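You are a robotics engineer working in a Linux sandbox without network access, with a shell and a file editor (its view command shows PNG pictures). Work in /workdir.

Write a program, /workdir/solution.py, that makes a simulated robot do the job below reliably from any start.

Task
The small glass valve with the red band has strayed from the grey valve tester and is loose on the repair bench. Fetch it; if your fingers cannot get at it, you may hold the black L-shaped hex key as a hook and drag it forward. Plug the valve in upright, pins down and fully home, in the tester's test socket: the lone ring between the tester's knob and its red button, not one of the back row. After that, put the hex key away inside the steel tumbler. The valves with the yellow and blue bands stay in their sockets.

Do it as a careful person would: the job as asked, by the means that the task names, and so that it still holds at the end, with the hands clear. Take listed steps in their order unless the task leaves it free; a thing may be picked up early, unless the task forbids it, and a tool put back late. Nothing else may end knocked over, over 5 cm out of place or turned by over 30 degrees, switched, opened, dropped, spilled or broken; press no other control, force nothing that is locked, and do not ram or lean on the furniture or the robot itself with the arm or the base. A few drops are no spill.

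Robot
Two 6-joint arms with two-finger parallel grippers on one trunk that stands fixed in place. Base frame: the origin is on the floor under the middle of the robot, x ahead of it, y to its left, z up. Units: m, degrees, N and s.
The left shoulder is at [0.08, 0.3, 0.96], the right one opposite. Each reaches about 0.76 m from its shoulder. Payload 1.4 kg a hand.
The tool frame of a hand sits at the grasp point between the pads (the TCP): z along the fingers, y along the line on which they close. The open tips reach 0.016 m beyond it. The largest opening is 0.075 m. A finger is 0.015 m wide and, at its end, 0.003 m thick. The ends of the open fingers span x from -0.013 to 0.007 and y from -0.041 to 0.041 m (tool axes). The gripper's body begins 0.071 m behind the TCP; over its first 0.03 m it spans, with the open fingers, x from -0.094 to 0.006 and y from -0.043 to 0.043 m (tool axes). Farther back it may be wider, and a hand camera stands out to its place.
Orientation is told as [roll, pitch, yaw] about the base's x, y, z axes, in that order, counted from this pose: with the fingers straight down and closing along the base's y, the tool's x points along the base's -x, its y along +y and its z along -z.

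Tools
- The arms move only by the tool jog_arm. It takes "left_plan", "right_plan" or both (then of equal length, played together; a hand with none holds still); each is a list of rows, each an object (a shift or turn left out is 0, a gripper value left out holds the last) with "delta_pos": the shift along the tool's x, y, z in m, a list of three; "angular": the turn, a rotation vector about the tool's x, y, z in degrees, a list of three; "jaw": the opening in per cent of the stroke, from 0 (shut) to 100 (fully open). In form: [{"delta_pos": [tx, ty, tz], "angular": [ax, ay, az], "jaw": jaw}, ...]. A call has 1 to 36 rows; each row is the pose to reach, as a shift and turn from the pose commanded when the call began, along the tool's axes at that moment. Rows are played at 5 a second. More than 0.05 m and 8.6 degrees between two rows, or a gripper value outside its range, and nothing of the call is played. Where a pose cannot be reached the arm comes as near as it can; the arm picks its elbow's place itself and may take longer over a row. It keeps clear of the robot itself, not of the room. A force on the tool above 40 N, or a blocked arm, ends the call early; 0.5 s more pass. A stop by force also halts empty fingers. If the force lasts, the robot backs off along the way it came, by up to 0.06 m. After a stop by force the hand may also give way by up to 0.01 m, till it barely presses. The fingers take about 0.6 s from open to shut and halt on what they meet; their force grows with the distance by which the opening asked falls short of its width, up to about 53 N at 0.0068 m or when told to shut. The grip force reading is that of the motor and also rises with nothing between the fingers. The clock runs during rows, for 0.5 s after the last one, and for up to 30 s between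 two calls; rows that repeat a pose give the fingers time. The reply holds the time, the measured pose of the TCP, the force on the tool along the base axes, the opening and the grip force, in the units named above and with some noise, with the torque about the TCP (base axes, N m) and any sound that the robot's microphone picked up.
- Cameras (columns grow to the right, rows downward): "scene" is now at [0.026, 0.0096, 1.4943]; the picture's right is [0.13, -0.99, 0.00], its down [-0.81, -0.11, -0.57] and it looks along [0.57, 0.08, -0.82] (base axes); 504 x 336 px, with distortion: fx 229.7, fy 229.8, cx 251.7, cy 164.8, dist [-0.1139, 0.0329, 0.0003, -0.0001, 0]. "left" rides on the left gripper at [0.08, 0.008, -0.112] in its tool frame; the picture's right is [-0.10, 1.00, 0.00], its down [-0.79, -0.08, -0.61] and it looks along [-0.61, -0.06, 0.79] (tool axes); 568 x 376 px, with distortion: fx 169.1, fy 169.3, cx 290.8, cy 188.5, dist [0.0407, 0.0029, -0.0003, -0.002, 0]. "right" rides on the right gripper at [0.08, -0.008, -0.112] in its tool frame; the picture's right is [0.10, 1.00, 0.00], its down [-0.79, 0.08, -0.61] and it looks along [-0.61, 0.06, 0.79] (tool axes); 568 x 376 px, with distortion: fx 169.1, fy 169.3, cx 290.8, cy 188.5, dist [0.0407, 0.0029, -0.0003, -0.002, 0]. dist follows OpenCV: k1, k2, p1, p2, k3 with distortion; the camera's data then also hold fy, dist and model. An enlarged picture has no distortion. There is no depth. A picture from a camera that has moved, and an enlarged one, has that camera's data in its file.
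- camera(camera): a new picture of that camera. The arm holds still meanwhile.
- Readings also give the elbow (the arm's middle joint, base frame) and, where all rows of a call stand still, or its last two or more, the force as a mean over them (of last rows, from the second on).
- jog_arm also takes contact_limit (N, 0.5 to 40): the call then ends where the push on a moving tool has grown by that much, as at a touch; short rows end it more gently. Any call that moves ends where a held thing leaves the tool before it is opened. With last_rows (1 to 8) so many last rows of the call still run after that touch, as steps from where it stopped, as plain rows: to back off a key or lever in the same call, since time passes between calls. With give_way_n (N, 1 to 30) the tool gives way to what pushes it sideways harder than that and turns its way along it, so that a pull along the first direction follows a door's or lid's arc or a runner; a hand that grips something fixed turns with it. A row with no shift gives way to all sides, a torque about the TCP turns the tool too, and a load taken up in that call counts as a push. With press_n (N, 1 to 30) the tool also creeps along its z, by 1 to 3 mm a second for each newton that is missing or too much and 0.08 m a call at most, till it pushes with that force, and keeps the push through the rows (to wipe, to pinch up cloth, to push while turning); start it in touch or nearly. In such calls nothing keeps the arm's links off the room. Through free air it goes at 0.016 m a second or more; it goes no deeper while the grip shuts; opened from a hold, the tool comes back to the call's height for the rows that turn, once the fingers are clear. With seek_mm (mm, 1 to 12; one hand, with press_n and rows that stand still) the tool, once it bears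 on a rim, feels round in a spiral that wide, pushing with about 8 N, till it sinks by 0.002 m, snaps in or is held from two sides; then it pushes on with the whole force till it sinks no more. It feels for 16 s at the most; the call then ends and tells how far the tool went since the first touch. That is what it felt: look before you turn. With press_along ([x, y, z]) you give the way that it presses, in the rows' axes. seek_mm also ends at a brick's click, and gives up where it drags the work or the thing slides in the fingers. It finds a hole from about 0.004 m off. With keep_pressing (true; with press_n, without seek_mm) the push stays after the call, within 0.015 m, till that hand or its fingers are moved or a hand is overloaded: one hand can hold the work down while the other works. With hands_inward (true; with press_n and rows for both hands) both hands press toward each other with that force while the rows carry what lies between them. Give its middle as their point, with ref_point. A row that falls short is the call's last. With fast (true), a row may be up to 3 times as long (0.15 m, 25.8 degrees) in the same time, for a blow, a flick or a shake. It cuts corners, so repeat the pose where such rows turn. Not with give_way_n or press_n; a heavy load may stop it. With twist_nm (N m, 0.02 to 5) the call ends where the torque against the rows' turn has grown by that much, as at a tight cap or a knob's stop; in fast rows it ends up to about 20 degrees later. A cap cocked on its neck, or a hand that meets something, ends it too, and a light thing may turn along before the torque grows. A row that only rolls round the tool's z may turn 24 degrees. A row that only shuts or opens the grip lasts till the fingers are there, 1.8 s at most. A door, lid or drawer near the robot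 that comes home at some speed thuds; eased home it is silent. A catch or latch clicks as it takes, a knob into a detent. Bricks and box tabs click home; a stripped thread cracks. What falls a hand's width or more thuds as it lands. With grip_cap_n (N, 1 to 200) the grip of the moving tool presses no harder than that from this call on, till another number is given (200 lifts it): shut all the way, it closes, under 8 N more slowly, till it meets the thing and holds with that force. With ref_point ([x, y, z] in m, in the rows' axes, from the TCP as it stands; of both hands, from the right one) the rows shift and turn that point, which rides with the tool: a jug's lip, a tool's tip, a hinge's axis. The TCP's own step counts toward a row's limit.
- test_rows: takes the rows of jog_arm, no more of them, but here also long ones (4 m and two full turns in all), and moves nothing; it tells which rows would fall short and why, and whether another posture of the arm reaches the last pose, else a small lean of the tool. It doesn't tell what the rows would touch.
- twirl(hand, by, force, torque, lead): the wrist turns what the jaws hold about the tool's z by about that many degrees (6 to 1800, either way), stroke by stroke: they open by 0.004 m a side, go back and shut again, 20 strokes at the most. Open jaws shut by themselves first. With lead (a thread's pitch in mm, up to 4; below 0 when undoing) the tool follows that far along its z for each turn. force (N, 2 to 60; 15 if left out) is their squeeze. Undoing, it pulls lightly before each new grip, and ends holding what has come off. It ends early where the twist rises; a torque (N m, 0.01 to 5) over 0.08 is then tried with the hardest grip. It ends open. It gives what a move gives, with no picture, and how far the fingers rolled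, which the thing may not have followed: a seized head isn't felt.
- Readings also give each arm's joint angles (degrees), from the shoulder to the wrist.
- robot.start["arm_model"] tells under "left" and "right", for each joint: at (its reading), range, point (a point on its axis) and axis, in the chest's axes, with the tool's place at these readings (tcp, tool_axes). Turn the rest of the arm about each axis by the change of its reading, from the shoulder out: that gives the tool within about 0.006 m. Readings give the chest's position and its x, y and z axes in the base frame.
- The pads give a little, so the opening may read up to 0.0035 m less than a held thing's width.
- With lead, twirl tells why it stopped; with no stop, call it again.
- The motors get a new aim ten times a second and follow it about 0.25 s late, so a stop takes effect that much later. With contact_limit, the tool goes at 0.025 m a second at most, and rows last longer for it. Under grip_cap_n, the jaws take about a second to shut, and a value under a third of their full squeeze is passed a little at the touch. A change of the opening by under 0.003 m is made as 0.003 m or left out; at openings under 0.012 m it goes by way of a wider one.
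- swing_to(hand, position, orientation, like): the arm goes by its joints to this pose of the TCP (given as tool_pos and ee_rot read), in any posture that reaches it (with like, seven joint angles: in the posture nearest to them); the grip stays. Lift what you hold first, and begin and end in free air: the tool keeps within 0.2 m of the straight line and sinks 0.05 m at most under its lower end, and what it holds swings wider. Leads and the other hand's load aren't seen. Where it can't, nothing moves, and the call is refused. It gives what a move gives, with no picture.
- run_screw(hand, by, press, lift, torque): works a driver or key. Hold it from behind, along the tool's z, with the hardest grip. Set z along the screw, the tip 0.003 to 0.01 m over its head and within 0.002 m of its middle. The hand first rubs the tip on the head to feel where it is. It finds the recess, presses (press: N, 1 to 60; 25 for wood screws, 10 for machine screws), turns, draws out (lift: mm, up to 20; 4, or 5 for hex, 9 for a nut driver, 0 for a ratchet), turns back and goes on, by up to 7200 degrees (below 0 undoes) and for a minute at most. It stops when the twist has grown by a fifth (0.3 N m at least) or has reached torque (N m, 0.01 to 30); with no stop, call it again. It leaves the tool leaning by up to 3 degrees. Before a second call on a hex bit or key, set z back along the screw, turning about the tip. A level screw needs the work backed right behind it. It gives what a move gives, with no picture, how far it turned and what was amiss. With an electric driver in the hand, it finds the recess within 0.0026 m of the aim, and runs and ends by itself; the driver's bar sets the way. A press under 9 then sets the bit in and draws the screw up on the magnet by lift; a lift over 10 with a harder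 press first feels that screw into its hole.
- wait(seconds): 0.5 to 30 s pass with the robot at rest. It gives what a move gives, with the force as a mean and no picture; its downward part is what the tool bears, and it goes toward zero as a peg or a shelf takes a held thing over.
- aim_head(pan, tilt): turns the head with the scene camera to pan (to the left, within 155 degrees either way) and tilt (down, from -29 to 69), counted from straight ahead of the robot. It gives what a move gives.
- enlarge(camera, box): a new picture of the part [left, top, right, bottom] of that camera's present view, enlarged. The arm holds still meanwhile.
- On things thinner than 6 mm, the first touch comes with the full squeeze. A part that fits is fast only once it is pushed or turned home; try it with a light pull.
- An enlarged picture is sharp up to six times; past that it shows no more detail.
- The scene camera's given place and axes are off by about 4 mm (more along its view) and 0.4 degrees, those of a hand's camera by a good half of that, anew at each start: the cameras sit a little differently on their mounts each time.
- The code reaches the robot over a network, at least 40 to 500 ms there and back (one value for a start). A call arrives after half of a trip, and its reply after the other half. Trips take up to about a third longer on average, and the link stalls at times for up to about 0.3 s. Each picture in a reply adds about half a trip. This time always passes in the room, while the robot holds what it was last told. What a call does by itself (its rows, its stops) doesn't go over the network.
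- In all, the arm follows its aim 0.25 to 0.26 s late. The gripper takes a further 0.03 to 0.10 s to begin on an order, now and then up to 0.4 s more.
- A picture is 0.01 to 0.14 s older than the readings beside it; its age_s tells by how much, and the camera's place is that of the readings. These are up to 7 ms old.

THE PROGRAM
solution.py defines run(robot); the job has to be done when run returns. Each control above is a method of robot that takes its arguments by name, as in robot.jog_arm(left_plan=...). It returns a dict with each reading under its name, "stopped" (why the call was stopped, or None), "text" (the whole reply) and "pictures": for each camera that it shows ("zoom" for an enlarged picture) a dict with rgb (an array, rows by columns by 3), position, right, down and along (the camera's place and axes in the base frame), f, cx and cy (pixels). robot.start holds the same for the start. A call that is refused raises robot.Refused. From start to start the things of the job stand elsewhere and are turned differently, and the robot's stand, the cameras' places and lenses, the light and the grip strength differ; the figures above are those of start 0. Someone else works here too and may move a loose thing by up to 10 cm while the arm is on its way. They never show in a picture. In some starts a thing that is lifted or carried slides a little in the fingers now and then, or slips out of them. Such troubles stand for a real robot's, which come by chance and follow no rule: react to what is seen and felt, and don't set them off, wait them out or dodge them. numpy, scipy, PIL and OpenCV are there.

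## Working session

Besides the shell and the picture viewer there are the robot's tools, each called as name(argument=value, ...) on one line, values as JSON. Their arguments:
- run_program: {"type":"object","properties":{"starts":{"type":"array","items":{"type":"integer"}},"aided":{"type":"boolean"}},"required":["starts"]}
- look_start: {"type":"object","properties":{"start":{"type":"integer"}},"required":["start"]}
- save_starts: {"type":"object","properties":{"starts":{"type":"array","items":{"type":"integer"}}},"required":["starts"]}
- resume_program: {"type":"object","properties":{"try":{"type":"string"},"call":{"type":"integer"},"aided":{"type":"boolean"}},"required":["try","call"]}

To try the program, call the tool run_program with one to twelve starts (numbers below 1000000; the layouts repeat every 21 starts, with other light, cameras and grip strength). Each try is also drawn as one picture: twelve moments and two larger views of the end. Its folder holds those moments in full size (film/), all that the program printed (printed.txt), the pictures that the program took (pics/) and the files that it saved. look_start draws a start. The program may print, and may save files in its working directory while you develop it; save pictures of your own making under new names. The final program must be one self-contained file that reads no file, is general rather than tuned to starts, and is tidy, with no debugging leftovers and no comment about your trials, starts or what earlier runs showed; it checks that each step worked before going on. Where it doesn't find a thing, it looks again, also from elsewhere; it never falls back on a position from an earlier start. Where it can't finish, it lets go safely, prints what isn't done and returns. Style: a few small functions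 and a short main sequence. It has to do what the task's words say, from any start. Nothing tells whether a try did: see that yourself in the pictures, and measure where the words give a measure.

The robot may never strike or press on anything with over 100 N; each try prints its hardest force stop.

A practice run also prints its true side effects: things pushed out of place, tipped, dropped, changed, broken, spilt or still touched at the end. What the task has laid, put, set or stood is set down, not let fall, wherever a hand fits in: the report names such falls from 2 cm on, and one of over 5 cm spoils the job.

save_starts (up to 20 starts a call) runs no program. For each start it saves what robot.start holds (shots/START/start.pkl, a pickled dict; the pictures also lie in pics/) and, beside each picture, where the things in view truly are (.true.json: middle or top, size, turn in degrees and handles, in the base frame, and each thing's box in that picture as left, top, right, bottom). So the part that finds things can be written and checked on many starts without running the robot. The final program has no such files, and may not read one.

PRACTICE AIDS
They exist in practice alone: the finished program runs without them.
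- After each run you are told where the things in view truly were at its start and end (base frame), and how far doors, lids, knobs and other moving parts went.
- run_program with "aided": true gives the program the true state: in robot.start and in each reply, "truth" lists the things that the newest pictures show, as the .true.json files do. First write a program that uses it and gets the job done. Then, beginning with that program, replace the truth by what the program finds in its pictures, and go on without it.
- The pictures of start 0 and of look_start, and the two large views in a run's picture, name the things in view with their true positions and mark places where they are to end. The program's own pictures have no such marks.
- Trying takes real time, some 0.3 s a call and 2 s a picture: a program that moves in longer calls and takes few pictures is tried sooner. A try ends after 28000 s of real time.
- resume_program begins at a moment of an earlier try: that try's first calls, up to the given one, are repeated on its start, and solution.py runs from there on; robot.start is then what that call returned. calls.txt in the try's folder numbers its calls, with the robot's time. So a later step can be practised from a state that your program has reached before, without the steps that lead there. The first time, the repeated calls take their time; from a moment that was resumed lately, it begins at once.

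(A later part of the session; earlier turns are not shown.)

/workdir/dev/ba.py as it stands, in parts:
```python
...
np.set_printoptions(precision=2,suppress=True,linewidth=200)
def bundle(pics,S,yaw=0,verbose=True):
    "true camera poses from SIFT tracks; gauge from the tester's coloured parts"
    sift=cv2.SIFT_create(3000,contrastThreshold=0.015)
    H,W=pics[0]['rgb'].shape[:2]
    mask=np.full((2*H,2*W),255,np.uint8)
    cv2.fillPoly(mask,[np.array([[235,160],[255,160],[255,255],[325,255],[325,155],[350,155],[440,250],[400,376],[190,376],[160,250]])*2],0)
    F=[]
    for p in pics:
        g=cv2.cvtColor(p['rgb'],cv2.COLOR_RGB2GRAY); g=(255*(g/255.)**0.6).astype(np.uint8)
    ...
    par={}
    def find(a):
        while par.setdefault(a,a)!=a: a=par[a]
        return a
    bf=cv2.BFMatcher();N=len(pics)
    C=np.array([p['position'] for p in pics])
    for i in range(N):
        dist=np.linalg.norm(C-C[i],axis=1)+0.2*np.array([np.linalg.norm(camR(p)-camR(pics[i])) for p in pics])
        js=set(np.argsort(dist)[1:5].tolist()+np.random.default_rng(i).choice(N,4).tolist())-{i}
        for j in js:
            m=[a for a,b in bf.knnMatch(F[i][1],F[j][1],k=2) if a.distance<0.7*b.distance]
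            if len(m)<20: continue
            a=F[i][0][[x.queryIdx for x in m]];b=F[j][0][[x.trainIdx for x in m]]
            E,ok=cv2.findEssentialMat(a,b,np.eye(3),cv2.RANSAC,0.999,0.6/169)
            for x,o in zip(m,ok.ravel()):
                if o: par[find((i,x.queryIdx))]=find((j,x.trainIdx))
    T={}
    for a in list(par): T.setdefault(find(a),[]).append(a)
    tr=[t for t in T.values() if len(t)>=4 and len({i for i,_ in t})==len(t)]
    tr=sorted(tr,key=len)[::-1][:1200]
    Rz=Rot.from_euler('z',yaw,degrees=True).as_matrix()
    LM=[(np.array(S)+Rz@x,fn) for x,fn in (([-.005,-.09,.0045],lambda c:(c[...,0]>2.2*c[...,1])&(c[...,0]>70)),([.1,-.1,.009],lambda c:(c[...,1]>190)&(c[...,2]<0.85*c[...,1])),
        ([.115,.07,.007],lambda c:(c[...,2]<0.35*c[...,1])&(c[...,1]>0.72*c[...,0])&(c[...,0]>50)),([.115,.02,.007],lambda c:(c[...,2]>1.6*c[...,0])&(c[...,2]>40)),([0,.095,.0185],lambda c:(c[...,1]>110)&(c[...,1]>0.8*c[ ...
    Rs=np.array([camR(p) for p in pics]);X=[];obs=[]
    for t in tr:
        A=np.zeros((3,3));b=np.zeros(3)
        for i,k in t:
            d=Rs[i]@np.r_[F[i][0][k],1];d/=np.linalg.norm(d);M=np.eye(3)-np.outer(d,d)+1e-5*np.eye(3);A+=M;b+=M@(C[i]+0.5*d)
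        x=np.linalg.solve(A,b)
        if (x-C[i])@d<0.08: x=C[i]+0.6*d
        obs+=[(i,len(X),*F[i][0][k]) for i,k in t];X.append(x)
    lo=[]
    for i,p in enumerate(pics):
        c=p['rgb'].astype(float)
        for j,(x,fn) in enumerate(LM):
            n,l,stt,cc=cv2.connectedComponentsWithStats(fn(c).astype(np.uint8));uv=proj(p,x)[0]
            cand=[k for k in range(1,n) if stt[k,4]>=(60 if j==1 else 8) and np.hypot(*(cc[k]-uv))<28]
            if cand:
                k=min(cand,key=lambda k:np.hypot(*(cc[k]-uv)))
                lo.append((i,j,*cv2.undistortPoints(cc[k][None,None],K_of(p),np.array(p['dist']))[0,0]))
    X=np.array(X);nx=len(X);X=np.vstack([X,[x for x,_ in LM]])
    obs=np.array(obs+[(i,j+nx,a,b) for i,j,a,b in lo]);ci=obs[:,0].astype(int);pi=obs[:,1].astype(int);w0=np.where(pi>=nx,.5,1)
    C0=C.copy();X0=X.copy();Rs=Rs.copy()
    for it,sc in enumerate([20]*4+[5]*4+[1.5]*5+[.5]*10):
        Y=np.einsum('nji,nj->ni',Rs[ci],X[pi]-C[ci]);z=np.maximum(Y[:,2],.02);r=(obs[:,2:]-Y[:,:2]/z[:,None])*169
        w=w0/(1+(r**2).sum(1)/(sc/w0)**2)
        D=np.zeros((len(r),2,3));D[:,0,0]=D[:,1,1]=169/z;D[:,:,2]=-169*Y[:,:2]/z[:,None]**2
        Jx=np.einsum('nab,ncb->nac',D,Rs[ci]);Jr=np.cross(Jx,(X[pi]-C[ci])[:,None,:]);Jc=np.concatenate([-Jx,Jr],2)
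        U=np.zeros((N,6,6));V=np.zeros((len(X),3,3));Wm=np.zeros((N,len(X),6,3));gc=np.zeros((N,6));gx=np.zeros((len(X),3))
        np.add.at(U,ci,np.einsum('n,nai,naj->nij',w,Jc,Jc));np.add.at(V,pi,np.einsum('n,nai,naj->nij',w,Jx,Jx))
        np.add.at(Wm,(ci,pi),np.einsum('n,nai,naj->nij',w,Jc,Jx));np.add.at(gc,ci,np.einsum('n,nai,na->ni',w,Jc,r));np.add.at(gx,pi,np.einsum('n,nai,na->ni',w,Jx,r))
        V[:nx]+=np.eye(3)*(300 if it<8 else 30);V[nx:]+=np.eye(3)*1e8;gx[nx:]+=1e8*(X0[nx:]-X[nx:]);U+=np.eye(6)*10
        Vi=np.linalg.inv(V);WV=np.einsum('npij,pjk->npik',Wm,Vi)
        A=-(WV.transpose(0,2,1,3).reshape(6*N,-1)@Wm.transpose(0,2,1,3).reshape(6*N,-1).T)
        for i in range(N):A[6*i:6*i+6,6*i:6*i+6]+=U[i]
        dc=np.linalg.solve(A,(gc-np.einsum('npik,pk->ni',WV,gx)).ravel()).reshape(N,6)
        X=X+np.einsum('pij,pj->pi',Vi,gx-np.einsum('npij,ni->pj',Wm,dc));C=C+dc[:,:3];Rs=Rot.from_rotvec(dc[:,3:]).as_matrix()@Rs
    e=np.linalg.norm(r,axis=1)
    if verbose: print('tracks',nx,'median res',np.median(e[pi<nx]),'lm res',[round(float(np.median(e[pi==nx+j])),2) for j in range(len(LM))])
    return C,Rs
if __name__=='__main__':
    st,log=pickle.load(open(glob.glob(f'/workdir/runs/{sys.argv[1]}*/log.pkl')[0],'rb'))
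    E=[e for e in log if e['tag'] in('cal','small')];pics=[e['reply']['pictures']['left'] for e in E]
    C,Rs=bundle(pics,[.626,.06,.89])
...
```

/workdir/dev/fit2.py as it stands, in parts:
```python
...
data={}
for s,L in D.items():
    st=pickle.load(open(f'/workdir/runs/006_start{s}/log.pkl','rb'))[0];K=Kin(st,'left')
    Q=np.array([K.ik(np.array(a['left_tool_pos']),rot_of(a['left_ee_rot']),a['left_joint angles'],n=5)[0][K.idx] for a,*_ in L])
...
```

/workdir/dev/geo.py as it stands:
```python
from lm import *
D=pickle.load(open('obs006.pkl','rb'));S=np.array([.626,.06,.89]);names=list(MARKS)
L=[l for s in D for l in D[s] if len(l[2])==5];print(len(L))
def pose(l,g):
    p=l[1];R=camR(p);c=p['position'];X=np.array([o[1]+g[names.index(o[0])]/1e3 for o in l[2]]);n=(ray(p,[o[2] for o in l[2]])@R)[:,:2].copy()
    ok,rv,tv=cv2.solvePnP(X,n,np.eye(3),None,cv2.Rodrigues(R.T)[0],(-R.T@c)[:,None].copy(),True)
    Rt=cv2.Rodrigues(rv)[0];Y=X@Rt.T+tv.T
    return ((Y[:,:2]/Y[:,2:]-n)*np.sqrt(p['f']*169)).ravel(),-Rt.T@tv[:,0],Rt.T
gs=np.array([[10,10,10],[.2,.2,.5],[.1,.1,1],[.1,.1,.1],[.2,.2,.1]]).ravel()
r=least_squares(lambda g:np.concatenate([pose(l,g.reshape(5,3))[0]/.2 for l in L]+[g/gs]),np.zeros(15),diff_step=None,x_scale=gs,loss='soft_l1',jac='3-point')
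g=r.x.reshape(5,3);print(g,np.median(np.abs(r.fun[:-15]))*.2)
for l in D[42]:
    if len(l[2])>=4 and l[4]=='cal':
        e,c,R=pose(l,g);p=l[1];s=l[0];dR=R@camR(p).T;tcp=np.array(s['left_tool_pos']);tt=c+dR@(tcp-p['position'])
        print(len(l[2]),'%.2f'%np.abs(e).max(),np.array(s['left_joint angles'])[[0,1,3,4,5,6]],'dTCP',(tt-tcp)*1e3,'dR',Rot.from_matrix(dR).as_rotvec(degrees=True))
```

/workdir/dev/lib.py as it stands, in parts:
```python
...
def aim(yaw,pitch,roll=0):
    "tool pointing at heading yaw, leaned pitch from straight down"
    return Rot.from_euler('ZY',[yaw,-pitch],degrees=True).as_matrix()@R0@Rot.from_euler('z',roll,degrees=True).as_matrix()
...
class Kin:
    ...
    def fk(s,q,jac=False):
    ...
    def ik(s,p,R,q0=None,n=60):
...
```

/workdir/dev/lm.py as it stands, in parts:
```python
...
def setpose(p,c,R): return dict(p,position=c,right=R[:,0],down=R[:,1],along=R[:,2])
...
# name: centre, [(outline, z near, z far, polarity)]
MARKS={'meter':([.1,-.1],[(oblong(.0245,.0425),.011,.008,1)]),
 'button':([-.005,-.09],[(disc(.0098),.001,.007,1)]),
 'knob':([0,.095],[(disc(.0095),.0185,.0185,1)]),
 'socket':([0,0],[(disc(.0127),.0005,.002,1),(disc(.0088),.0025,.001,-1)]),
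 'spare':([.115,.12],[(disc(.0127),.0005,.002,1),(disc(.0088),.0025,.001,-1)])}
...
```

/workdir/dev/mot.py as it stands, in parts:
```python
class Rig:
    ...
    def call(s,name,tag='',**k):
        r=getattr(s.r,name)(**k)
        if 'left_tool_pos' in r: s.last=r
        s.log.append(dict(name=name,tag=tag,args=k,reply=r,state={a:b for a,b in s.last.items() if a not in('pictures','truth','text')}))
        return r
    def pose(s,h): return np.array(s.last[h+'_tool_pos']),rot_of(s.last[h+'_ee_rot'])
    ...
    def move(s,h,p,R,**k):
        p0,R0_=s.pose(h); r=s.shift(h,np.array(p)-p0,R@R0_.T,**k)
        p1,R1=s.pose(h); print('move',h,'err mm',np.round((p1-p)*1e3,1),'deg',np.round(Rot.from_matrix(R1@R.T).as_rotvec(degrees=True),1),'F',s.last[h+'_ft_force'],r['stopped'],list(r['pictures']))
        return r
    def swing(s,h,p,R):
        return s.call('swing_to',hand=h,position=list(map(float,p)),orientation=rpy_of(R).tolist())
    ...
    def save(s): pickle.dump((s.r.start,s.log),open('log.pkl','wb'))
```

```bash
cd /workdir/dev; sed -i "s/'meter':(\[.1,-.1\],\[(oblong(.0245,.0425),.011,.008,1)\])/'meter':([.106,-.0998],[(oblong(.0245,.0425),.002,-.0005,1)])/; s/.0185,.0185/.019,.019/" lm.py; python3 lm.py | cut -c1-400; python3 geo.py | head -7
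cat > fit3.py <<'E'
from fit2 import *
def fkz(K,Q,T):
    N=len(Q);R=np.tile(np.eye(3),(N,1,1));t=np.zeros((N,3))
    for j,i in enumerate(K.idx):
        a=K.ax[i]/np.linalg.norm(K.ax[i]);t=t+R@T[j]
        Ri=Rot.from_rotvec(np.outer(np.radians(Q[:,j]-K.at[i]),a)).as_matrix()
        t=t+np.einsum('nij,nj->ni',R,K.pt[i]-Ri@K.pt[i]);R=R@Ri
    return R@K.tcp+t,R@K.R
SL=dict(off=6,sag=6,cam=3,camr=3,back=6,base=3,baser=3,link=15,gain=6)
def split(z):
    o={};k=0
    for n,m in SL.items(): o[n]=z[k:k+m];k+=m
    return o
def campose(d,z):
    z=split(z);K=d['K']
    p,R=fkz(K,d['Q']+z['off']+z['sag']*d['G']+z['back']*d['sg']+z['gain']/100*(d['Q']-K.at[K.idx]),np.r_[z['base'],z['link']].reshape(6,3)/1e3)
    B=Rot.from_rotvec(z['baser'],degrees=True).as_matrix();p=(p-K.pt[0])@B.T+K.pt[0];R=B@R
    return p+np.einsum('nij,nj->ni',R,d['c']+z['cam']/1e3),R@Rot.from_rotvec(z['camr'],degrees=True).as_matrix()@d['Rc'],p,R
def resid(d,z):
    C,R,_,_=campose(d,z);Y=np.einsum('nji,nj->ni',R[d['i']],d['X']-C[d['i']])
    return (Y[:,:2]/Y[:,2:]-d['n'])*169
def run(**sg):
    sig=np.concatenate([np.ones(m)*sg.get(n,0) for n,m in SL.items()]);on=sig>0;print('==',sg)
    for d in data.values():
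        def full(x): z=np.zeros(len(sig));z[on]=x*sig[on];return z
        x=least_squares(lambda x:np.r_[np.arcsinh(resid(d,full(x)).ravel()/.3),x],np.zeros(on.sum())).x;z=full(x)
        e=np.linalg.norm(resid(d,z),axis=1);print(' res med %.2f p90 %.2f'%(np.median(e),np.percentile(e,90)),*[f'{n} {v}' for n,v in split(z).items() if n in sg])
if __name__=='__main__':
  b=dict(off=4,cam=2,camr=.2)
  run(**b,base=20);run(**b,base=20,back=.2);run(**b,link=10);run(**b,base=20,back=.2,sag=1);run(**b,base=20,back=.2,sag=1,baser=1);run(**b,base=20,back=.2,sag=1,baser=1,link=5);run(**b,base=20,back=.2,sag=1,baser=1,gain=3)
E
python3 fit3.py
```

```text
0 c4:0.1 c2:0.0 c4:0.1 c4:0.2 c5:0.1 c5:0.3 z5:2.3 z3:0.0 c4:0.2 c5:0.3 c3:0.1 c3:0.1 c3:0.1 c3:0.1 z4:0.5 z3:0.7 c4:0.1 c3:0.1 c3:0.1 c3:0.1 c4:0.2 c3:0.1 z0:9.0 z0:9.0 c2:0.1 c4:0.2 c4:0.2 c4:0.1 c1:0.0 c4:0.1 z4:0.5 z5:1.2 c4:0.2 c1:0.0 c3:0.1 c3:0.1 c3:0.1 c3:0.1 z1:0.1 z1:0.1 c5:0.1 c4:0.1 c5:0.7 c5:0.4 c1:0.0 c5:0.3 z4:0.6 z4:0.5 c4:0.2 c1:0.0 c4:0.3 c4:0.2 c4:0.2 c4:0.2 z4:0.2 z4:0.2 c3:0.1
21 c4:0.2 c4:0.2 c4:0.2 c5:0.2 c5:0.3 c4:0.1 z4:0.1 z4:0.1 c1:0.0 c5:0.2 c4:0.2 c4:0.2 c2:0.0 c3:0.2 z2:0.0 z3:0.1 c4:0.3 c3:0.1 c4:0.2 c2:0.3 c4:0.1 c3:0.1 z0:9.0 z0:9.0 c2:0.1 c4:0.2 c4:0.3 c4:0.1 c1:0.0 c4:0.1 z4:0.3 z5:1.3 c4:0.2 c1:0.0 c3:0.1 c4:0.3 c3:0.1 c3:0.1 z2:0.1 z1:0.1 c5:0.4 c4:0.1 c5:1.1 c5:0.4 c1:0.0 c5:0.3 z4:0.7 z4:0.7 c4:0.1 c5:0.2 c4:0.2 c5:0.2 c5:0.5 c5:0.3 z5:2.5 z2:0.0 c4:0.
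42 c4:0.1 c2:0.0 c4:0.2 c5:0.2 c5:0.3 c5:0.3 z5:2.4 z3:0.0 c5:0.3 c5:0.3 c3:0.1 c4:0.3 c4:0.2 c3:0.1 z3:0.5 z4:1.4 c4:0.1 c3:0.1 c3:0.1 c3:0.1 c4:0.1 c3:0.1 z0:9.0 z0:9.0 c2:0.1 c4:0.1 c4:0.1 c4:0.1 c1:0.0 c4:0.1 z4:0.5 z5:1.4 c4:0.2 c1:0.0 c3:0.1 c3:0.5 c4:0.4 c3:0.1 z2:0.1 z3:0.1 c5:0.1 c4:0.1 c5:2.5 c5:0.2 c1:0.0 c5:0.3 z4:0.7 z4:0.6 c5:0.2 c1:0.0 c5:0.2 c4:0.2 c4:0.2 c4:0.3 z4:0.1 z4:0.1 c4:0.
35
[[-0.66  0.63  0.74]
 [ 0.06  0.08  0.25]
 [ 0.05 -0.01 -0.19]
 [-0.07 -0.04 -0.01]
 [-0.01  0.11  0.01]] 0.10524432553980284
4 0.09 [-1.8 23.5 70.  70.6 89.4 25.3] dTCP [-3.88 -7.53 -1.35] dR [ 1.    5.4  -2.03]
G range [ 0.    4.98  5.45  0.57 -0.15 -0.  ] [ 0.   11.94  6.57  1.5   0.29  0.  ]
== {'off': 4, 'cam': 2, 'camr': 0.2, 'base': 20}
 res med 1.04 p90 2.68 off [ 0.79  2.1  -1.82  7.19  0.04 -1.59] cam [ 3.07  1.03 -4.36] camr [-0.25 -0.48 -0.02] base [26.64  2.09  1.54]
 res med 0.96 p90 2.37 off [ 0.45  2.04 -1.88  7.12 -0.21 -2.16] cam [-1.41 -0.95 -2.76] camr [-0.21 -0.08  0.03] base [25.29  1.84 -1.  ]
 res med 1.08 p90 2.64 off [ 0.8   2.13 -2.08  7.39 -0.09 -1.76] cam [ 2.85 -3.51 -3.98] camr [-0.26 -0.52  0.09] base [25.92  3.61  0.49]
== {'off': 4, 'cam': 2, 'camr': 0.2, 'base': 20, 'back': 0.2}
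 res med 0.95 p90 2.66 off [ 0.69  2.01 -1.86  7.27 -0.15 -1.68] cam [ 2.23 -0.05 -5.01] camr [-0.34 -0.39  0.  ] back [-0.04 -0.08 -0.05 -0.04  0.02  0.  ] base [26.86  2.38 -0.13]
 res med 0.84 p90 2.38 off [ 0.16  2.3  -2.1   6.99 -0.39 -2.45] cam [-1.56 -1.32 -3.77] camr [-0.17 -0.09  0.03] back [-0.07 -0.05 -0.04  0.04  0.03  0.04] base [24.16  0.39 -2.1 ]
 res med 0.94 p90 2.83 off [ 0.5   1.73 -1.78  7.21 -0.34 -1.99] cam [ 2.07 -3.93 -3.99] camr [-0.25 -0.33  0.09] back [-0.03 -0.08 -0.05 -0.08  0.04 -0.01] base [25.49  2.76 -1.78]
== {'off': 4, 'cam': 2, 'camr': 0.2, 'link': 10}
 res med 1.53 p90 4.22 off [-0.68  2.12 -0.02  5.5   0.02 -2.47] cam [3.98 2.61 0.14] camr [ 0.21  0.1  -0.06] link [ 9.71 -0.57 -1.42  5.99 -0.56  5.45  7.2  -0.56  6.05  1.07 -0.55 11.44  1.16 -0.41 -3.48]
 res med 1.44 p90 3.45 off [-0.85  2.23 -0.53  5.88  0.02 -2.85] cam [0.97 1.17 0.27] camr [ 0.26  0.27 -0.02] link [ 4.14 -0.32 -7.2   8.81 -0.33  9.42  9.78 -0.33  6.67  0.62 -0.31 10.79  0.89 -3.37 -6.74]
 res med 1.46 p90 3.41 off [-0.78  2.23 -0.04  5.5   0.03 -2.55] cam [ 4.22 -1.88  0.16] camr [ 0.13 -0.    0.04] link [ 7.89 -1.25 -1.89  7.89 -1.25  8.88  6.61 -1.26  6.26  0.37 -1.29 10.6   0.48  0.83 -3.95]
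== {'off': 4, 'cam': 2, 'camr': 0.2, 'base': 20, 'back': 0.2, 'sag': 1}
 res med 0.77 p90 2.41 off [ 0.41  0.71 -1.33  6.26 -0.17 -1.88] sag [ 0.    0.06 -0.06  1.13  0.91  0.  ] cam [ 2.47 -0.18  1.05] camr [-0.24 -0.29  0.  ] back [-0.03 -0.05  0.   -0.01  0.01 -0.  ] base [25.25  1.2   0.75]
 res med 0.87 p90 2.00 off [ 0.44  0.83  2.11  4.74 -0.16 -2.24] sag [-0.    0.06 -0.52  1.85  0.77 -0.  ] cam [ 0.43 -1.28  4.83] camr [-0.14 -0.25  0.04] back [-0.05 -0.05 -0.01  0.05 -0.03 -0.  ] base [25.31  1.86  4.39]
 res med 0.86 p90 2.34 off [ 0.36  0.03 -0.83  6.25 -0.42 -2.06] sag [-0.    0.08 -0.08  1.15  1.15 -0.  ] cam [ 2.28 -4.99  3.03] camr [-0.37 -0.31  0.11] back [-0.04 -0.06  0.   -0.05  0.01 -0.03] base [25.25  2.37  0.11]
== {'off': 4, 'cam': 2, 'camr': 0.2, 'base': 20, 'back': 0.2, 'sag': 1, 'baser': 1}
 res med 0.70 p90 2.01 off [ 0.23  1.46 -1.48  6.26 -0.28 -1.86] sag [ 0.    0.03 -0.04  0.94  0.76  0.  ] cam [3.26 0.25 1.08] camr [-0.19 -0.39 -0.01] back [-0.04 -0.04  0.01 -0.02  0.    0.02] base [23.37  0.18 -1.46] baser [ 0.62 -0.85 -0.01]
 res med 0.66 p90 1.73 off [-0.21  1.01  0.99  5.41 -0.6  -2.4 ] sag [-0.    0.04 -0.33  1.1   1.   -0.  ] cam [-0.19 -0.42  3.04] camr [-0.01 -0.27  0.02] back [-0.06 -0.07 -0.01  0.02 -0.02  0.  ] base [22.31 -2.03  0.93] baser [ 0.98 -0.51  0.01]
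 res med 0.70 p90 2.22 off [ 0.22  0.37 -1.03  6.19 -0.46 -2.  ] sag [-0.    0.06 -0.03  0.95  1.01  0.  ] cam [ 3.03 -3.77  3.44] camr [-0.17 -0.42  0.08] back [-0.05 -0.05  0.02 -0.04 -0.02 -0.  ] base [22.97  1.29 -1.74] baser [ 0.82 -0.62 -0.01]
== {'off': 4, 'cam': 2, 'camr': 0.2, 'base': 20, 'back': 0.2, 'sag': 1, 'baser': 1, 'link': 5}
 res med 0.56 p90 1.93 off [ 0.08  3.53 -2.24  5.76 -0.63 -1.87] sag [-0.   -0.07  0.03  0.4   2.1   0.  ] cam [2.8  0.23 0.81] camr [-0.21 -0.36 -0.  ] back [-0.04 -0.04 -0.   -0.02  0.01 -0.  ] base [23.89 -1.79 -0.2 ] baser [ 0.83 -0.52 -0.  ] link [-7.52  1.18 -0.01  2.97  1.15  1.54  1.33  1.16  2.56 -1.11  1.16  7.54 -1.04 -2.23 -5.04]
 res med 0.59 p90 1.54 off [ 0.02  3.06 -0.89  5.71 -0.59 -2.25] sag [-0.   -0.05 -0.21  0.72  2.45  0.  ] cam [ 0.26 -0.51  1.47] camr [-0.02 -0.25  0.02] back [-0.03 -0.06 -0.01  0.   -0.01 -0.02] base [23.96 -2.43 -3.43] baser [ 0.99 -0.45 -0.  ] link [-6.3   1.8  -0.21  3.09  1.77  3.23  1.36  1.77  2.05 -1.09  1.78  9.98 -0.81 -4.48 -9.17]
 res med 0.66 p90 2.25 off [ 0.04  2.95 -2.31  5.63 -0.65 -2.08] sag [ 0.   -0.05  0.05  0.57  2.15 -0.  ] cam [ 2.59 -3.33  1.02] camr [-0.07 -0.35  0.07] back [-0.04 -0.06  0.01 -0.04  0.01 -0.04] base [24.03 -0.57 -0.73] baser [ 0.96 -0.43 -0.  ] link [-11.23   1.03  -0.04   2.78   1.1    1.58   2.14   1.1    2.31  -0.3    1.09   5.7   -0.18  -3.23  -6.34]
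== {'off': 4, 'cam': 2, 'camr': 0.2, 'base': 20, 'back': 0.2, 'sag': 1, 'baser': 1, 'gain': 3}
 res med 0.56 p90 1.97 off [-0.1   6.23 -7.09  8.66 -0.67 -2.  ] sag [ 0.   -0.48  0.65 -0.34  2.58  0.  ] cam [2.58 0.22 2.38] camr [-0.18 -0.27 -0.  ] back [-0.03 -0.04  0.   -0.01  0.03  0.01] base [22.01 -0.76 -6.27] baser [ 0.93 -0.62  0.01] gain [-0.27  7.2  -0.08 -1.81  1.64 -0.27]
 res med 0.64 p90 1.51 off [-0.08  5.63 -4.94  7.61 -0.64 -2.3 ] sag [ 0.   -0.37  0.32  0.25  2.91 -0.  ] cam [-0.18 -1.    4.86] camr [-0.12 -0.11  0.03] back [-0.04 -0.07 -0.02 -0.   -0.05 -0.  ] base [20.73 -0.47 -4.44] baser [ 1.05 -0.67  0.  ] gain [-0.44  5.71  0.28 -1.21  2.33  0.03]
 res med 0.56 p90 2.00 off [-0.12  5.09 -7.32  9.18 -0.83 -2.13] sag [-0.   -0.4   0.64 -0.55  2.74  0.  ] cam [ 1.95 -3.85  4.11] camr [-0.17 -0.18  0.09] back [-0.05 -0.05  0.   -0.03 -0.03 -0.04] base [20.57  0.15 -7.52] baser [ 1.08 -0.36  0.01] gain [-0.39  6.33  0.03 -2.06  1.81 -0.18]
```

```bash
cd /workdir/dev; cat > fit4.py <<'E'
from fit3 import *
sg=dict(off=4,cam=2,camr=.2,base=20,back=.2,sag=1)
sig=np.concatenate([np.ones(m)*sg.get(n,0) for n,m in SL.items()]);on=sig>0
def full(x): z=np.zeros(len(sig));z[on]=x*sig[on];return z
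T={}
for s,d in data.items():
    x=least_squares(lambda x:np.r_[np.arcsinh(resid(d,full(x)).ravel()/.3),x],np.zeros(on.sum())).x;z=full(x)
    C,R,p,Rt=campose(d,z)
    for i in np.unique(d['i']):
        m=d['i']==i
        if m.sum()<4 or D[s][i][4]!='cal': continue
        def f(y):
            dR=Rot.from_rotvec(y[3:],degrees=True).as_matrix()
            Y=(d['X'][m]-C[i]-y[:3]/1e3)@(dR@R[i]);return np.r_[((Y[:,:2]/Y[:,2:]-d['n'][m])*169/.15).ravel(),y/[3,3,3,1,1,1]]
        y=least_squares(f,np.zeros(6)).x
        T.setdefault(i,[d['Q'][i]]).append(y)
np.set_printoptions(precision=1)
for i,v in sorted(T.items()): print(i,v[0].round(),*v[1:])
E
python3 fit4.py
```

```text
G range [ 0.    4.98  5.45  0.57 -0.15 -0.  ] [ 0.   11.94  6.57  1.5   0.29  0.  ]
0 [-2. 23. 71. 70. 89. 25.] [-2.9 -3.6 -0.5  0.6 -0.6  0.1] [-5.3 -5.9  2.2  0.7 -0.5  0.3] [-4.4 -3.5  0.8  0.6 -0.6  0.2]
1 [-12.   9.  82.  54.  79.  -4.] [-5.  -4.2  3.4  0.9 -0.8  0.1]
2 [-4. 29. 63. 64. 85.  7.] [-3.7 -2.9  1.7  0.7 -0.6  0.3] [-2.9 -4.7 -1.4  0.8 -0.5  0.1] [-4.5 -2.2  2.5  0.8 -0.5  0.2]
3 [ 8. 38. 52. 53. 82. 16.] [-3.5 -1.7 -0.5  0.6 -0.8 -0. ] [-0.5 -2.2 -0.8  0.5 -0.5 -0. ] [-3.3 -1.8 -0.7  0.5 -0.9  0. ]
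4 [-2. 42. 44. 51. 73.  7.] [-5.1  0.5  1.   0.7 -0.9  0.5] [-0.3 -2.4  0.6  0.6 -0.5  0.4] [-5.1  1.6  0.8  0.7 -1.   0.4]
5 [ 9. 39. 53. 38. 56.  4.] [-2.8 -0.9 -1.8  0.5 -1.1 -0. ] [-4.  -4.   1.7  0.9 -0.8  0.6] [-2.7 -0.7 -1.8  0.5 -1.1 -0.2]
8 [20. 21. 69. 49. 74. -3.] [-1.7 -3.4 -1.6  0.5 -0.8 -0.1] [-0.4 -2.9 -1.   0.4 -0.5 -0.1]
9 [ 21.  24.  66.  52.  77. -19.] [ 0.3 -2.5 -0.5  0.5 -0.4  0.3] [-5.3 -4.   6.   1.  -0.9  0.3] [ 0.8 -2.3  0.1  0.6 -0.3  0.3]
10 [-4. 30. 62. 64. 85.  6.] [-4.7 -2.4  3.6  0.7 -0.5  0.3]
11 [-2. 25. 70. 71. 89. 25.] [-3.5 -2.9  0.6  0.4 -0.4  0.4] [-5.3 -0.9  3.   1.  -0.8  0.4]
12 [-5.  9. 86. 58. 94. -3.] [-3.3 -2.9  1.9  0.6 -0.5  0.2]
16 [ 3. 13. 94. 32. 86. 32.] [-3.2  0.3 -1.3  0.7 -0.9  0.2] [-3.1 -0.1 -1.1  0.7 -0.7  0.1] [-0.1  1.8 -2.8  0.4 -0.5 -0.1]
18 [  8.   8. 101.  25.  84.  16.] [-3.4 -1.6 -1.   0.8 -0.9  0.2]
20 [15.  7. 91. 32. 96. 26.] [-2.4 -1.1 -2.   0.6 -0.8  0.1] [-2.5 -1.1 -1.7  0.6 -0.7  0.1] [-1.7 -0.8 -1.5  0.6 -0.7  0. ]
25 [ 39.  14.  84.  29. 103.  12.] [-0.4 -1.4 -4.8  0.4 -0.7 -0.2] [-0.3 -1.2 -4.2  0.2 -0.5 -0.2] [-0.5 -1.9 -3.8  0.4 -0.5 -0.2]
26 [36. 22. 77. 31. 93. 24.] [ 0.2 -0.2 -3.7  0.4 -0.6 -0.3] [ 0.2 -0.3 -3.2  0.2 -0.5 -0.3] [-0.4 -0.7 -4.3  0.3 -0.7 -0.2]
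27 [ 26.  21.  77.  36. 104.  34.] [-0.3  1.2 -2.9  0.3 -0.5 -0.1] [-0.5  0.2 -2.4  0.3 -0.5  0.1] [-0.9  0.3 -3.   0.4 -0.6  0.1]
29 [ 15.  -4. 106.  28. 103.  47.] [-1.4  0.9 -2.4  0.3 -0.5 -0.2] [ 0.4  0.7 -2.4  0.1 -0.4 -0.2] [-0.1  1.1 -2.5  0.1 -0.5 -0.2]
32 [29.  1. 97. 29. 92. 46.] [-1.3 -1.1 -4.4  0.5 -0.7 -0.1] [-1.1 -0.4 -4.2  0.4 -0.6 -0.1] [-1.4 -0.6 -4.7  0.6 -0.7 -0.1]
35 [-11.   6. 107.  17.  64.  21.] [-7.3 -1.4  1.2  1.2 -1.1  0.1]
36 [-11.  14. 100.  25.  72.  15.] [-8.8  0.7  1.8  0.9 -1.   0.5]
40 [ 9. 24. 82. 15. 70. -1.] [-2.1 -1.1 -0.2  0.7 -0.9 -0.1] [-2.7 -1.3  1.3  0.9 -0.8 -0. ] [-1.9 -1.3 -0.2  0.7 -0.9 -0. ]
41 [ 13.  25.  88.  10.  72. -57.] [-4.3  0.2  1.6  0.5 -1.   0.5] [-5.1 -0.6  2.5  0.7 -0.9  0.7] [-4.4 -0.5  2.6  0.7 -0.8  0.6]
42 [ 15.   1.  98.  49.  71. -64.] [-3.  -1.3  1.3  0.5 -0.2  0.2] [-4.1 -2.1  2.1  0.6 -0.2  0.2] [-3.6  0.5  5.7  0.9  0.2 -0.1]
43 [  9. -10. 113.  25.  67. -64.] [-2.5 -3.6  0.2  0.7 -0.7 -0. ] [-5.2 -4.6  1.2  0.9 -0.6  0.4] [-2.7 -3.3  2.5  0.9 -0.4  0.1]
45 [ 29.   8.  94.  31.  79. -22.] [ 0.  -2.  -2.3  0.5 -0.5  0.1] [-0.1 -2.  -1.7  0.5 -0.4  0.2] [ 0.6 -2.2 -1.5  0.6 -0.2  0.2]
48 [  7.  17.  72.  49.  81. -36.] [-3.6 -2.7  1.7  0.9 -1.1  0.2] [-1.1 -4.1 -2.7  0.6 -0.5  0.3] [-1.  -2.8  2.4  0.7 -0.5  0.1]
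49 [ 34.  44.  37.  68. 101.  11.] [-1.4 -0.5 -1.1  0.1 -0.2  0. ]
50 [ -4.  31.  59.  41.  82. -30.] [-5.4 -2.2  5.5  0.9 -1.2  0.2] [-2.1 -1.  -1.9  0.4 -0.3  0.2] [-4.6 -2.6  5.9  0.9 -0.9  0.2]
51 [  2.  46.  34.  60.  95. -25.] [-12.8  -1.4  -3.9   1.    1.1   0.5] [-3.3 -0.9  1.2  0.6 -0.6  0.3] [-9.8 -2.   0.2  0.7 -0.8  0.3]
52 [ 34.  46.  35.  69. 101.  11.] [-2.2  0.1 -3.9  0.2 -0.2  0.1] [-6.4  1.   3.1  0.8 -0.9  0.5] [-2.5 -0.4 -3.4  0.3 -0.2  0.2]
53 [29. 36. 47. 64. 88. 44.] [-1.3 -1.  -4.4  0.4 -0.7  0. ] [-3.6 -1.1 -0.7  0.7 -1.1 -0.1] [-1.4 -0.7 -4.1  0.3 -0.6  0. ]
56 [  2.  46.  34.  61.  95. -25.] [-13.3  -2.1   2.6   0.9  -0.8   0.7] [-3.8  3.   1.6 -0.3  0.2  0.7]
57 [36. 23. 67. 56. 97.  3.] [ 6.4 -9.  15.4 -3.5 -6.5 -0.3] [ 0.7 -5.2 -0.6 -0.  -1.2  0.1]
```

```bash
cd /workdir/dev; python3 - <<'E'
s=open('ba.py').read()
s=s.replace("def bundle(pics,S,yaw=0,verbose=True):","def bundle(pics,LX,lo,verbose=True):")
a=s.index("    Rz=Rot.from_euler");b=s.index("    Rs=np.array([camR")
s=s[:a]+"    LM=[(x,0) for x in LX]\n"+s[b:]
a=s.index("    lo=[]");b=s.index("    X=np.array(X);nx")
s=s[:a]+s[b:]
s=s.replace("w0=np.where(pi>=nx,.5,1)","w0=np.where(pi>=nx,2,1)").replace("[20]*4+[5]*4+[1.5]*5+[.5]*10","[3]*6+[1.5]*5+[.5]*10").replace("[:1200]","[:2500]").replace("len(t)>=4","len(t)>=3")
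s=s.replace("V[nx:]+=np.eye(3)*1e8;gx[nx:]+=1e8*(X0[nx:]-X[nx:])","V[nx:]+=np.eye(3)*1e6;V[nx]-=np.eye(3)*.99e6;gx[nx+1:]+=1e6*(X0[nx+1:]-X[nx+1:])")
s=s.replace("np.argsort(dist)[1:5]","np.argsort(dist)[1:9]")
s=s.replace("    return C,Rs\n","    print('dLM',(X[nx:]-X0[nx:])*1e3,'obs/pic',np.bincount(ci[e<.7]))\n    return C,Rs\n")
s=s[:s.index("if __name__")]
open('ba2.py','w').write(s)
E
cat > fit5.py <<'E'
from fit3 import *
from ba2 import bundle
sg=dict(off=4,cam=2,camr=.2,base=20,back=.2,sag=1,baser=1)
sig=np.concatenate([np.ones(m)*sg.get(n,0) for n,m in SL.items()]);on=sig>0
def full(x): z=np.zeros(len(sig));z[on]=x*sig[on];return z
out={}
for s,d in data.items():
    x=least_squares(lambda x:np.r_[np.arcsinh(resid(d,full(x)).ravel()/.3),x],np.zeros(on.sum())).x;z=full(x)
    C,R,p,Rt=campose(d,z)
    log=[e for e in pickle.load(open(f'/workdir/runs/006_start{s}/log.pkl','rb'))[1] if e['tag'] in('cal','z')]
    ids=[i for i,e in enumerate(log) if e['tag']=='cal']
    pics=[setpose(log[i]['reply']['pictures']['left'],C[i],R[i]) for i in ids]
    LX=[d['X'][d['j']==j].mean(0) for j in range(5)]
    lo=[(ids.index(i),j,*n) for i,j,n in zip(d['i'],d['j'],d['n']) if i in ids]
    out[s]=(ids,*bundle(pics,LX,lo))
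pickle.dump(out,open('ba006.pkl','wb'))
E
time python3 fit5.py
cat > fit6.py <<'E'
from fit3 import *
B=pickle.load(open('ba006.pkl','rb'))
def run(show=False,**sg):
  sig=np.concatenate([np.ones(m)*sg.get(n,0) for n,m in SL.items()]);on=sig>0;print('==',sg)
  def full(x): z=np.zeros(len(sig));z[on]=x*sig[on];return z
  for s,d in data.items():
    ids,Cb,Rb=B[s]
    def res(x):
        C,R,_,_=campose(d,full(x[1:]));return np.c_[(C[ids]-S-(Cb-S)*(1+x[0]/100))*1e3,Rot.from_matrix(R[ids]@Rb.transpose(0,2,1)).as_rotvec(degrees=True)]
    x=least_squares(lambda x:np.r_[(res(x)/[.5,.5,.5,.1,.1,.1]).ravel(),x],np.zeros(on.sum()+1),loss='soft_l1').x;e=res(x)
    print(' mad',1.48*np.median(np.abs(e),0),'sc %.2f'%x[0],*[f'{n} {v}' for n,v in split(full(x[1:])).items() if n in sg])
    if show and s==21:
        for i,r in zip(ids,e): print(d['Q'][i].round(),d['sg'][i].round(),r)
if __name__=='__main__':
  b=dict(off=4,cam=2,camr=.2,base=20,baser=1)
  run(**b);run(**b,back=.2,sag=1);run(**b,back=.2,sag=1,link=5)
E
python3 fit6.py
```

```text
G range [ 0.    4.98  5.45  0.57 -0.15 -0.  ] [ 0.   11.94  6.57  1.5   0.29  0.  ]
tracks 2500 median res 0.2408553258907849 lm res [0.12, 0.22, 0.15, 0.13, 0.17]
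dLM [[-1.37  0.95 -0.06]
 [ 0.22  0.14  0.16]
 [ 0.14  0.   -0.07]
 [-0.19  0.05 -0.2 ]
 [-0.19 -0.19  0.12]] obs/pic [ 77  68 143 240 246 138 201 181 164 298 180 102 313 516 363 271 459 455 174 276 224 395 384 373 335 295 472 433 398 135 182 124 106 215 127 171 143 126 125 115 130 151 103 191]
tracks 2500 median res 0.21922005551017543 lm res [0.13, 0.22, 0.13, 0.11, 0.14]
dLM [[-1.44  0.64 -0.65]
 [ 0.06  0.02  0.17]
 [ 0.31  0.04  0.01]
 [-0.13 -0.02 -0.27]
 [-0.25 -0.03  0.09]] obs/pic [207 325 200 217 221 151  96 134 201  99  99 131 387 561 397 273 453 458 170 305 275 404 433 339 345 367 534 545 465 176 231 182 158 319 212 258 240 173 184 378 363 213 131 125]
tracks 2500 median res 0.2304975199071128 lm res [0.13, 0.2, 0.14, 0.1, 0.13]
dLM [[-0.85  0.35 -0.56]
 [ 0.1   0.    0.15]
 [ 0.25  0.12  0.01]
 [-0.17 -0.06 -0.24]
 [-0.2  -0.07  0.08]] obs/pic [ 81  68 161 264 260 127 160 185 156 327 197 133 342 535 421 265 490 476 179 251 227 363 412 393 331 294 450 489 381 139 158 140 100 191 114 186 157 135 166 148 139 149 117 189]
G range [ 0.    4.98  5.45  0.57 -0.15 -0.  ] [ 0.   11.94  6.57  1.5   0.29  0.  ]
== {'off': 4, 'cam': 2, 'camr': 0.2, 'base': 20, 'baser': 1}
 mad [0.57 0.79 0.61 0.08 0.09 0.19] sc 0.70 off [-0.33  1.08 -0.74  5.98 -0.89 -2.09] cam [ 0.99  0.88 -2.18] camr [-0.22 -0.1  -0.02] base [18.92 -0.96  3.79] baser [1.26 0.09 0.02]
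 mad [0.4  0.95 0.69 0.07 0.1  0.14] sc 0.57 off [-0.29  1.   -0.77  6.1  -0.85 -2.4 ] cam [-2.19 -0.52  0.08] camr [-0.12  0.11  0.02] base [20.19 -0.68  4.89] baser [1.35 0.29 0.02]
 mad [0.39 1.01 0.88 0.09 0.06 0.17] sc 0.52 off [-0.27  1.09 -0.79  6.01 -0.89 -2.26] cam [ 0.62 -2.86 -1.23] camr [-0.15 -0.11  0.04] base [17.91 -0.04  4.78] baser [1.28 0.15 0.02]
== {'off': 4, 'cam': 2, 'camr': 0.2, 'base': 20, 'baser': 1, 'back': 0.2, 'sag': 1}
 mad [0.42 0.86 0.58 0.04 0.05 0.18] sc 0.58 off [-0.34  0.71 -0.93  5.92 -0.91 -2.11] sag [-0.    0.04  0.04  0.22  0.84  0.  ] cam [ 0.85  0.96 -1.75] camr [-0.21 -0.19 -0.02] back [-0.04 -0.03 -0.    0.   -0.03 -0.03] base [20.   -1.59  2.92] baser [ 1.21 -0.05  0.02]
 mad [0.49 0.52 0.46 0.04 0.04 0.11] sc 0.49 off [-0.3   0.71 -1.01  6.04 -0.9  -2.41] sag [-0.    0.03  0.05  0.19  0.82 -0.  ] cam [-2.13 -0.42  0.84] camr [-0.12  0.03  0.02] back [-0.06 -0.04  0.01 -0.01 -0.03 -0.03] base [20.95 -1.05  4.67] baser [1.34 0.16 0.02]
 mad [0.43 0.77 0.59 0.04 0.04 0.15] sc 0.46 off [-0.27  0.76 -1.88  6.09 -0.9  -2.28] sag [0.   0.04 0.18 0.11 0.84 0.  ] cam [ 0.64 -2.88 -0.46] camr [-0.15 -0.2   0.04] back [-0.05 -0.04  0.01 -0.01 -0.03 -0.03] base [18.7  -0.38  4.41] baser [1.23 0.01 0.02]
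== {'off': 4, 'cam': 2, 'camr': 0.2, 'base': 20, 'baser': 1, 'back': 0.2, 'sag': 1, 'link': 5}
 mad [0.5  0.88 0.55 0.04 0.04 0.18] sc -1.70 off [-0.25  0.92  1.72  5.29 -0.91 -2.02] sag [ 0.    0.02 -0.38  0.64  0.83  0.  ] cam [-1.81  0.61 -0.23] camr [-0.24 -0.17 -0.02] back [-0.04 -0.04 -0.01  0.   -0.04 -0.02] base [31.93 -7.7   1.27] baser [ 1.24 -0.08  0.01] link [ 0.95  0.26  0.08 -2.4   0.27 -5.65 -4.29  0.27  1.64 -1.08  0.26  4.93 -1.06  0.7   1.45]
 mad [0.49 0.64 0.48 0.03 0.04 0.11] sc -0.18 off [-0.26  0.82  0.32  5.57 -0.9  -2.38] sag [-0.    0.03 -0.14  0.37  0.85 -0.  ] cam [-2.73 -0.52  0.21] camr [-0.13  0.03  0.02] back [-0.06 -0.04  0.01 -0.01 -0.03 -0.03] base [24.25 -2.89  3.86] baser [1.35 0.14 0.02] link [ 0.08  0.13  0.24 -0.61  0.13 -1.69 -0.49  0.13  1.26 -0.4   0.13  2.47 -0.34  0.22 -1.36]
 mad [0.61 0.78 0.56 0.04 0.04 0.16] sc -0.60 off [-0.21  0.82 -0.79  5.71 -0.91 -2.21] sag [ 0.    0.03  0.05  0.2   0.88 -0.  ] cam [-0.45 -3.05  0.02] camr [-0.16 -0.2   0.04] back [-0.05 -0.04  0.01 -0.01 -0.04 -0.03] base [24.11 -3.5   2.06] baser [ 1.25 -0.02  0.01] link [-0.84  0.19  0.13 -0.56  0.2  -2.59 -1.1   0.19  1.94  0.03  0.2   3.14  0.05  0.6  -0.12]
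real	2m3.941s
user	3m3.628s
sys	0m2.413s
```

```bash
cd /workdir
cat > solution.py <<'E'
exec(open('/workdir/dev/lib.py').read()); exec(open('/workdir/dev/mot.py').read())
np.set_printoptions(precision=2,suppress=True,linewidth=200)
def run(robot):
    g=Rig(robot);K=g.kin['left'];I=K.idx
    def meas():
        q=np.array(g.last['left_joint angles']);p,R,J,_=K.fk(q,True);pp,RR=g.pose('left')
        A=np.vstack([J[:3]*np.pi/180/3e-5,J[3:]/.03,np.eye(6)/.03]);b=np.r_[(pp-p)/3e-5,Rot.from_matrix(RR@R.T).as_rotvec(degrees=True)/.03,np.zeros(6)]
        q[I]+=np.linalg.lstsq(A,b,rcond=None)[0];return q
    def jog(qa,path,**k):
        p0,R0_=K.fk(qa);rows=[]
        for q in path:
            p,R=K.fk(q);rows.append(dict(delta_pos=(R0_.T@(p-p0)).tolist(),angular=Rot.from_matrix(R0_.T@R).as_rotvec(degrees=True).tolist()))
        return g.call('jog_arm',left_plan=rows,**k)
    try:
        g.move('left',[0.40,0.3,1.02],aim(0,10))
        P,R=np.array([.6,.07,1.0]),aim(-22,50);g.swing('left',P,R);qc,_=K.ik(P,R);q0=qc.copy()
        print('swing lag',(qc-meas())[I]);g.call('wait',seconds=1);print('wait',(qc-meas())[I])
        sg=np.array([1,1,0,-1,1,1,1])
        for d in [.3]*7+[-.3]*12+[.3]*8+[.1]*5:
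            qn=qc+sg*d;jog(qc,[qn]);qc=qn;m=meas();print('%.1f'%(qc-q0)[0],'q',((m-q0)*sg)[I],'F',g.last['left_ft_force'])
        g.call('wait',seconds=3);print('wait',((meas()-q0)*sg)[I])
    finally: g.save()
E
```

```text
(no output)
```

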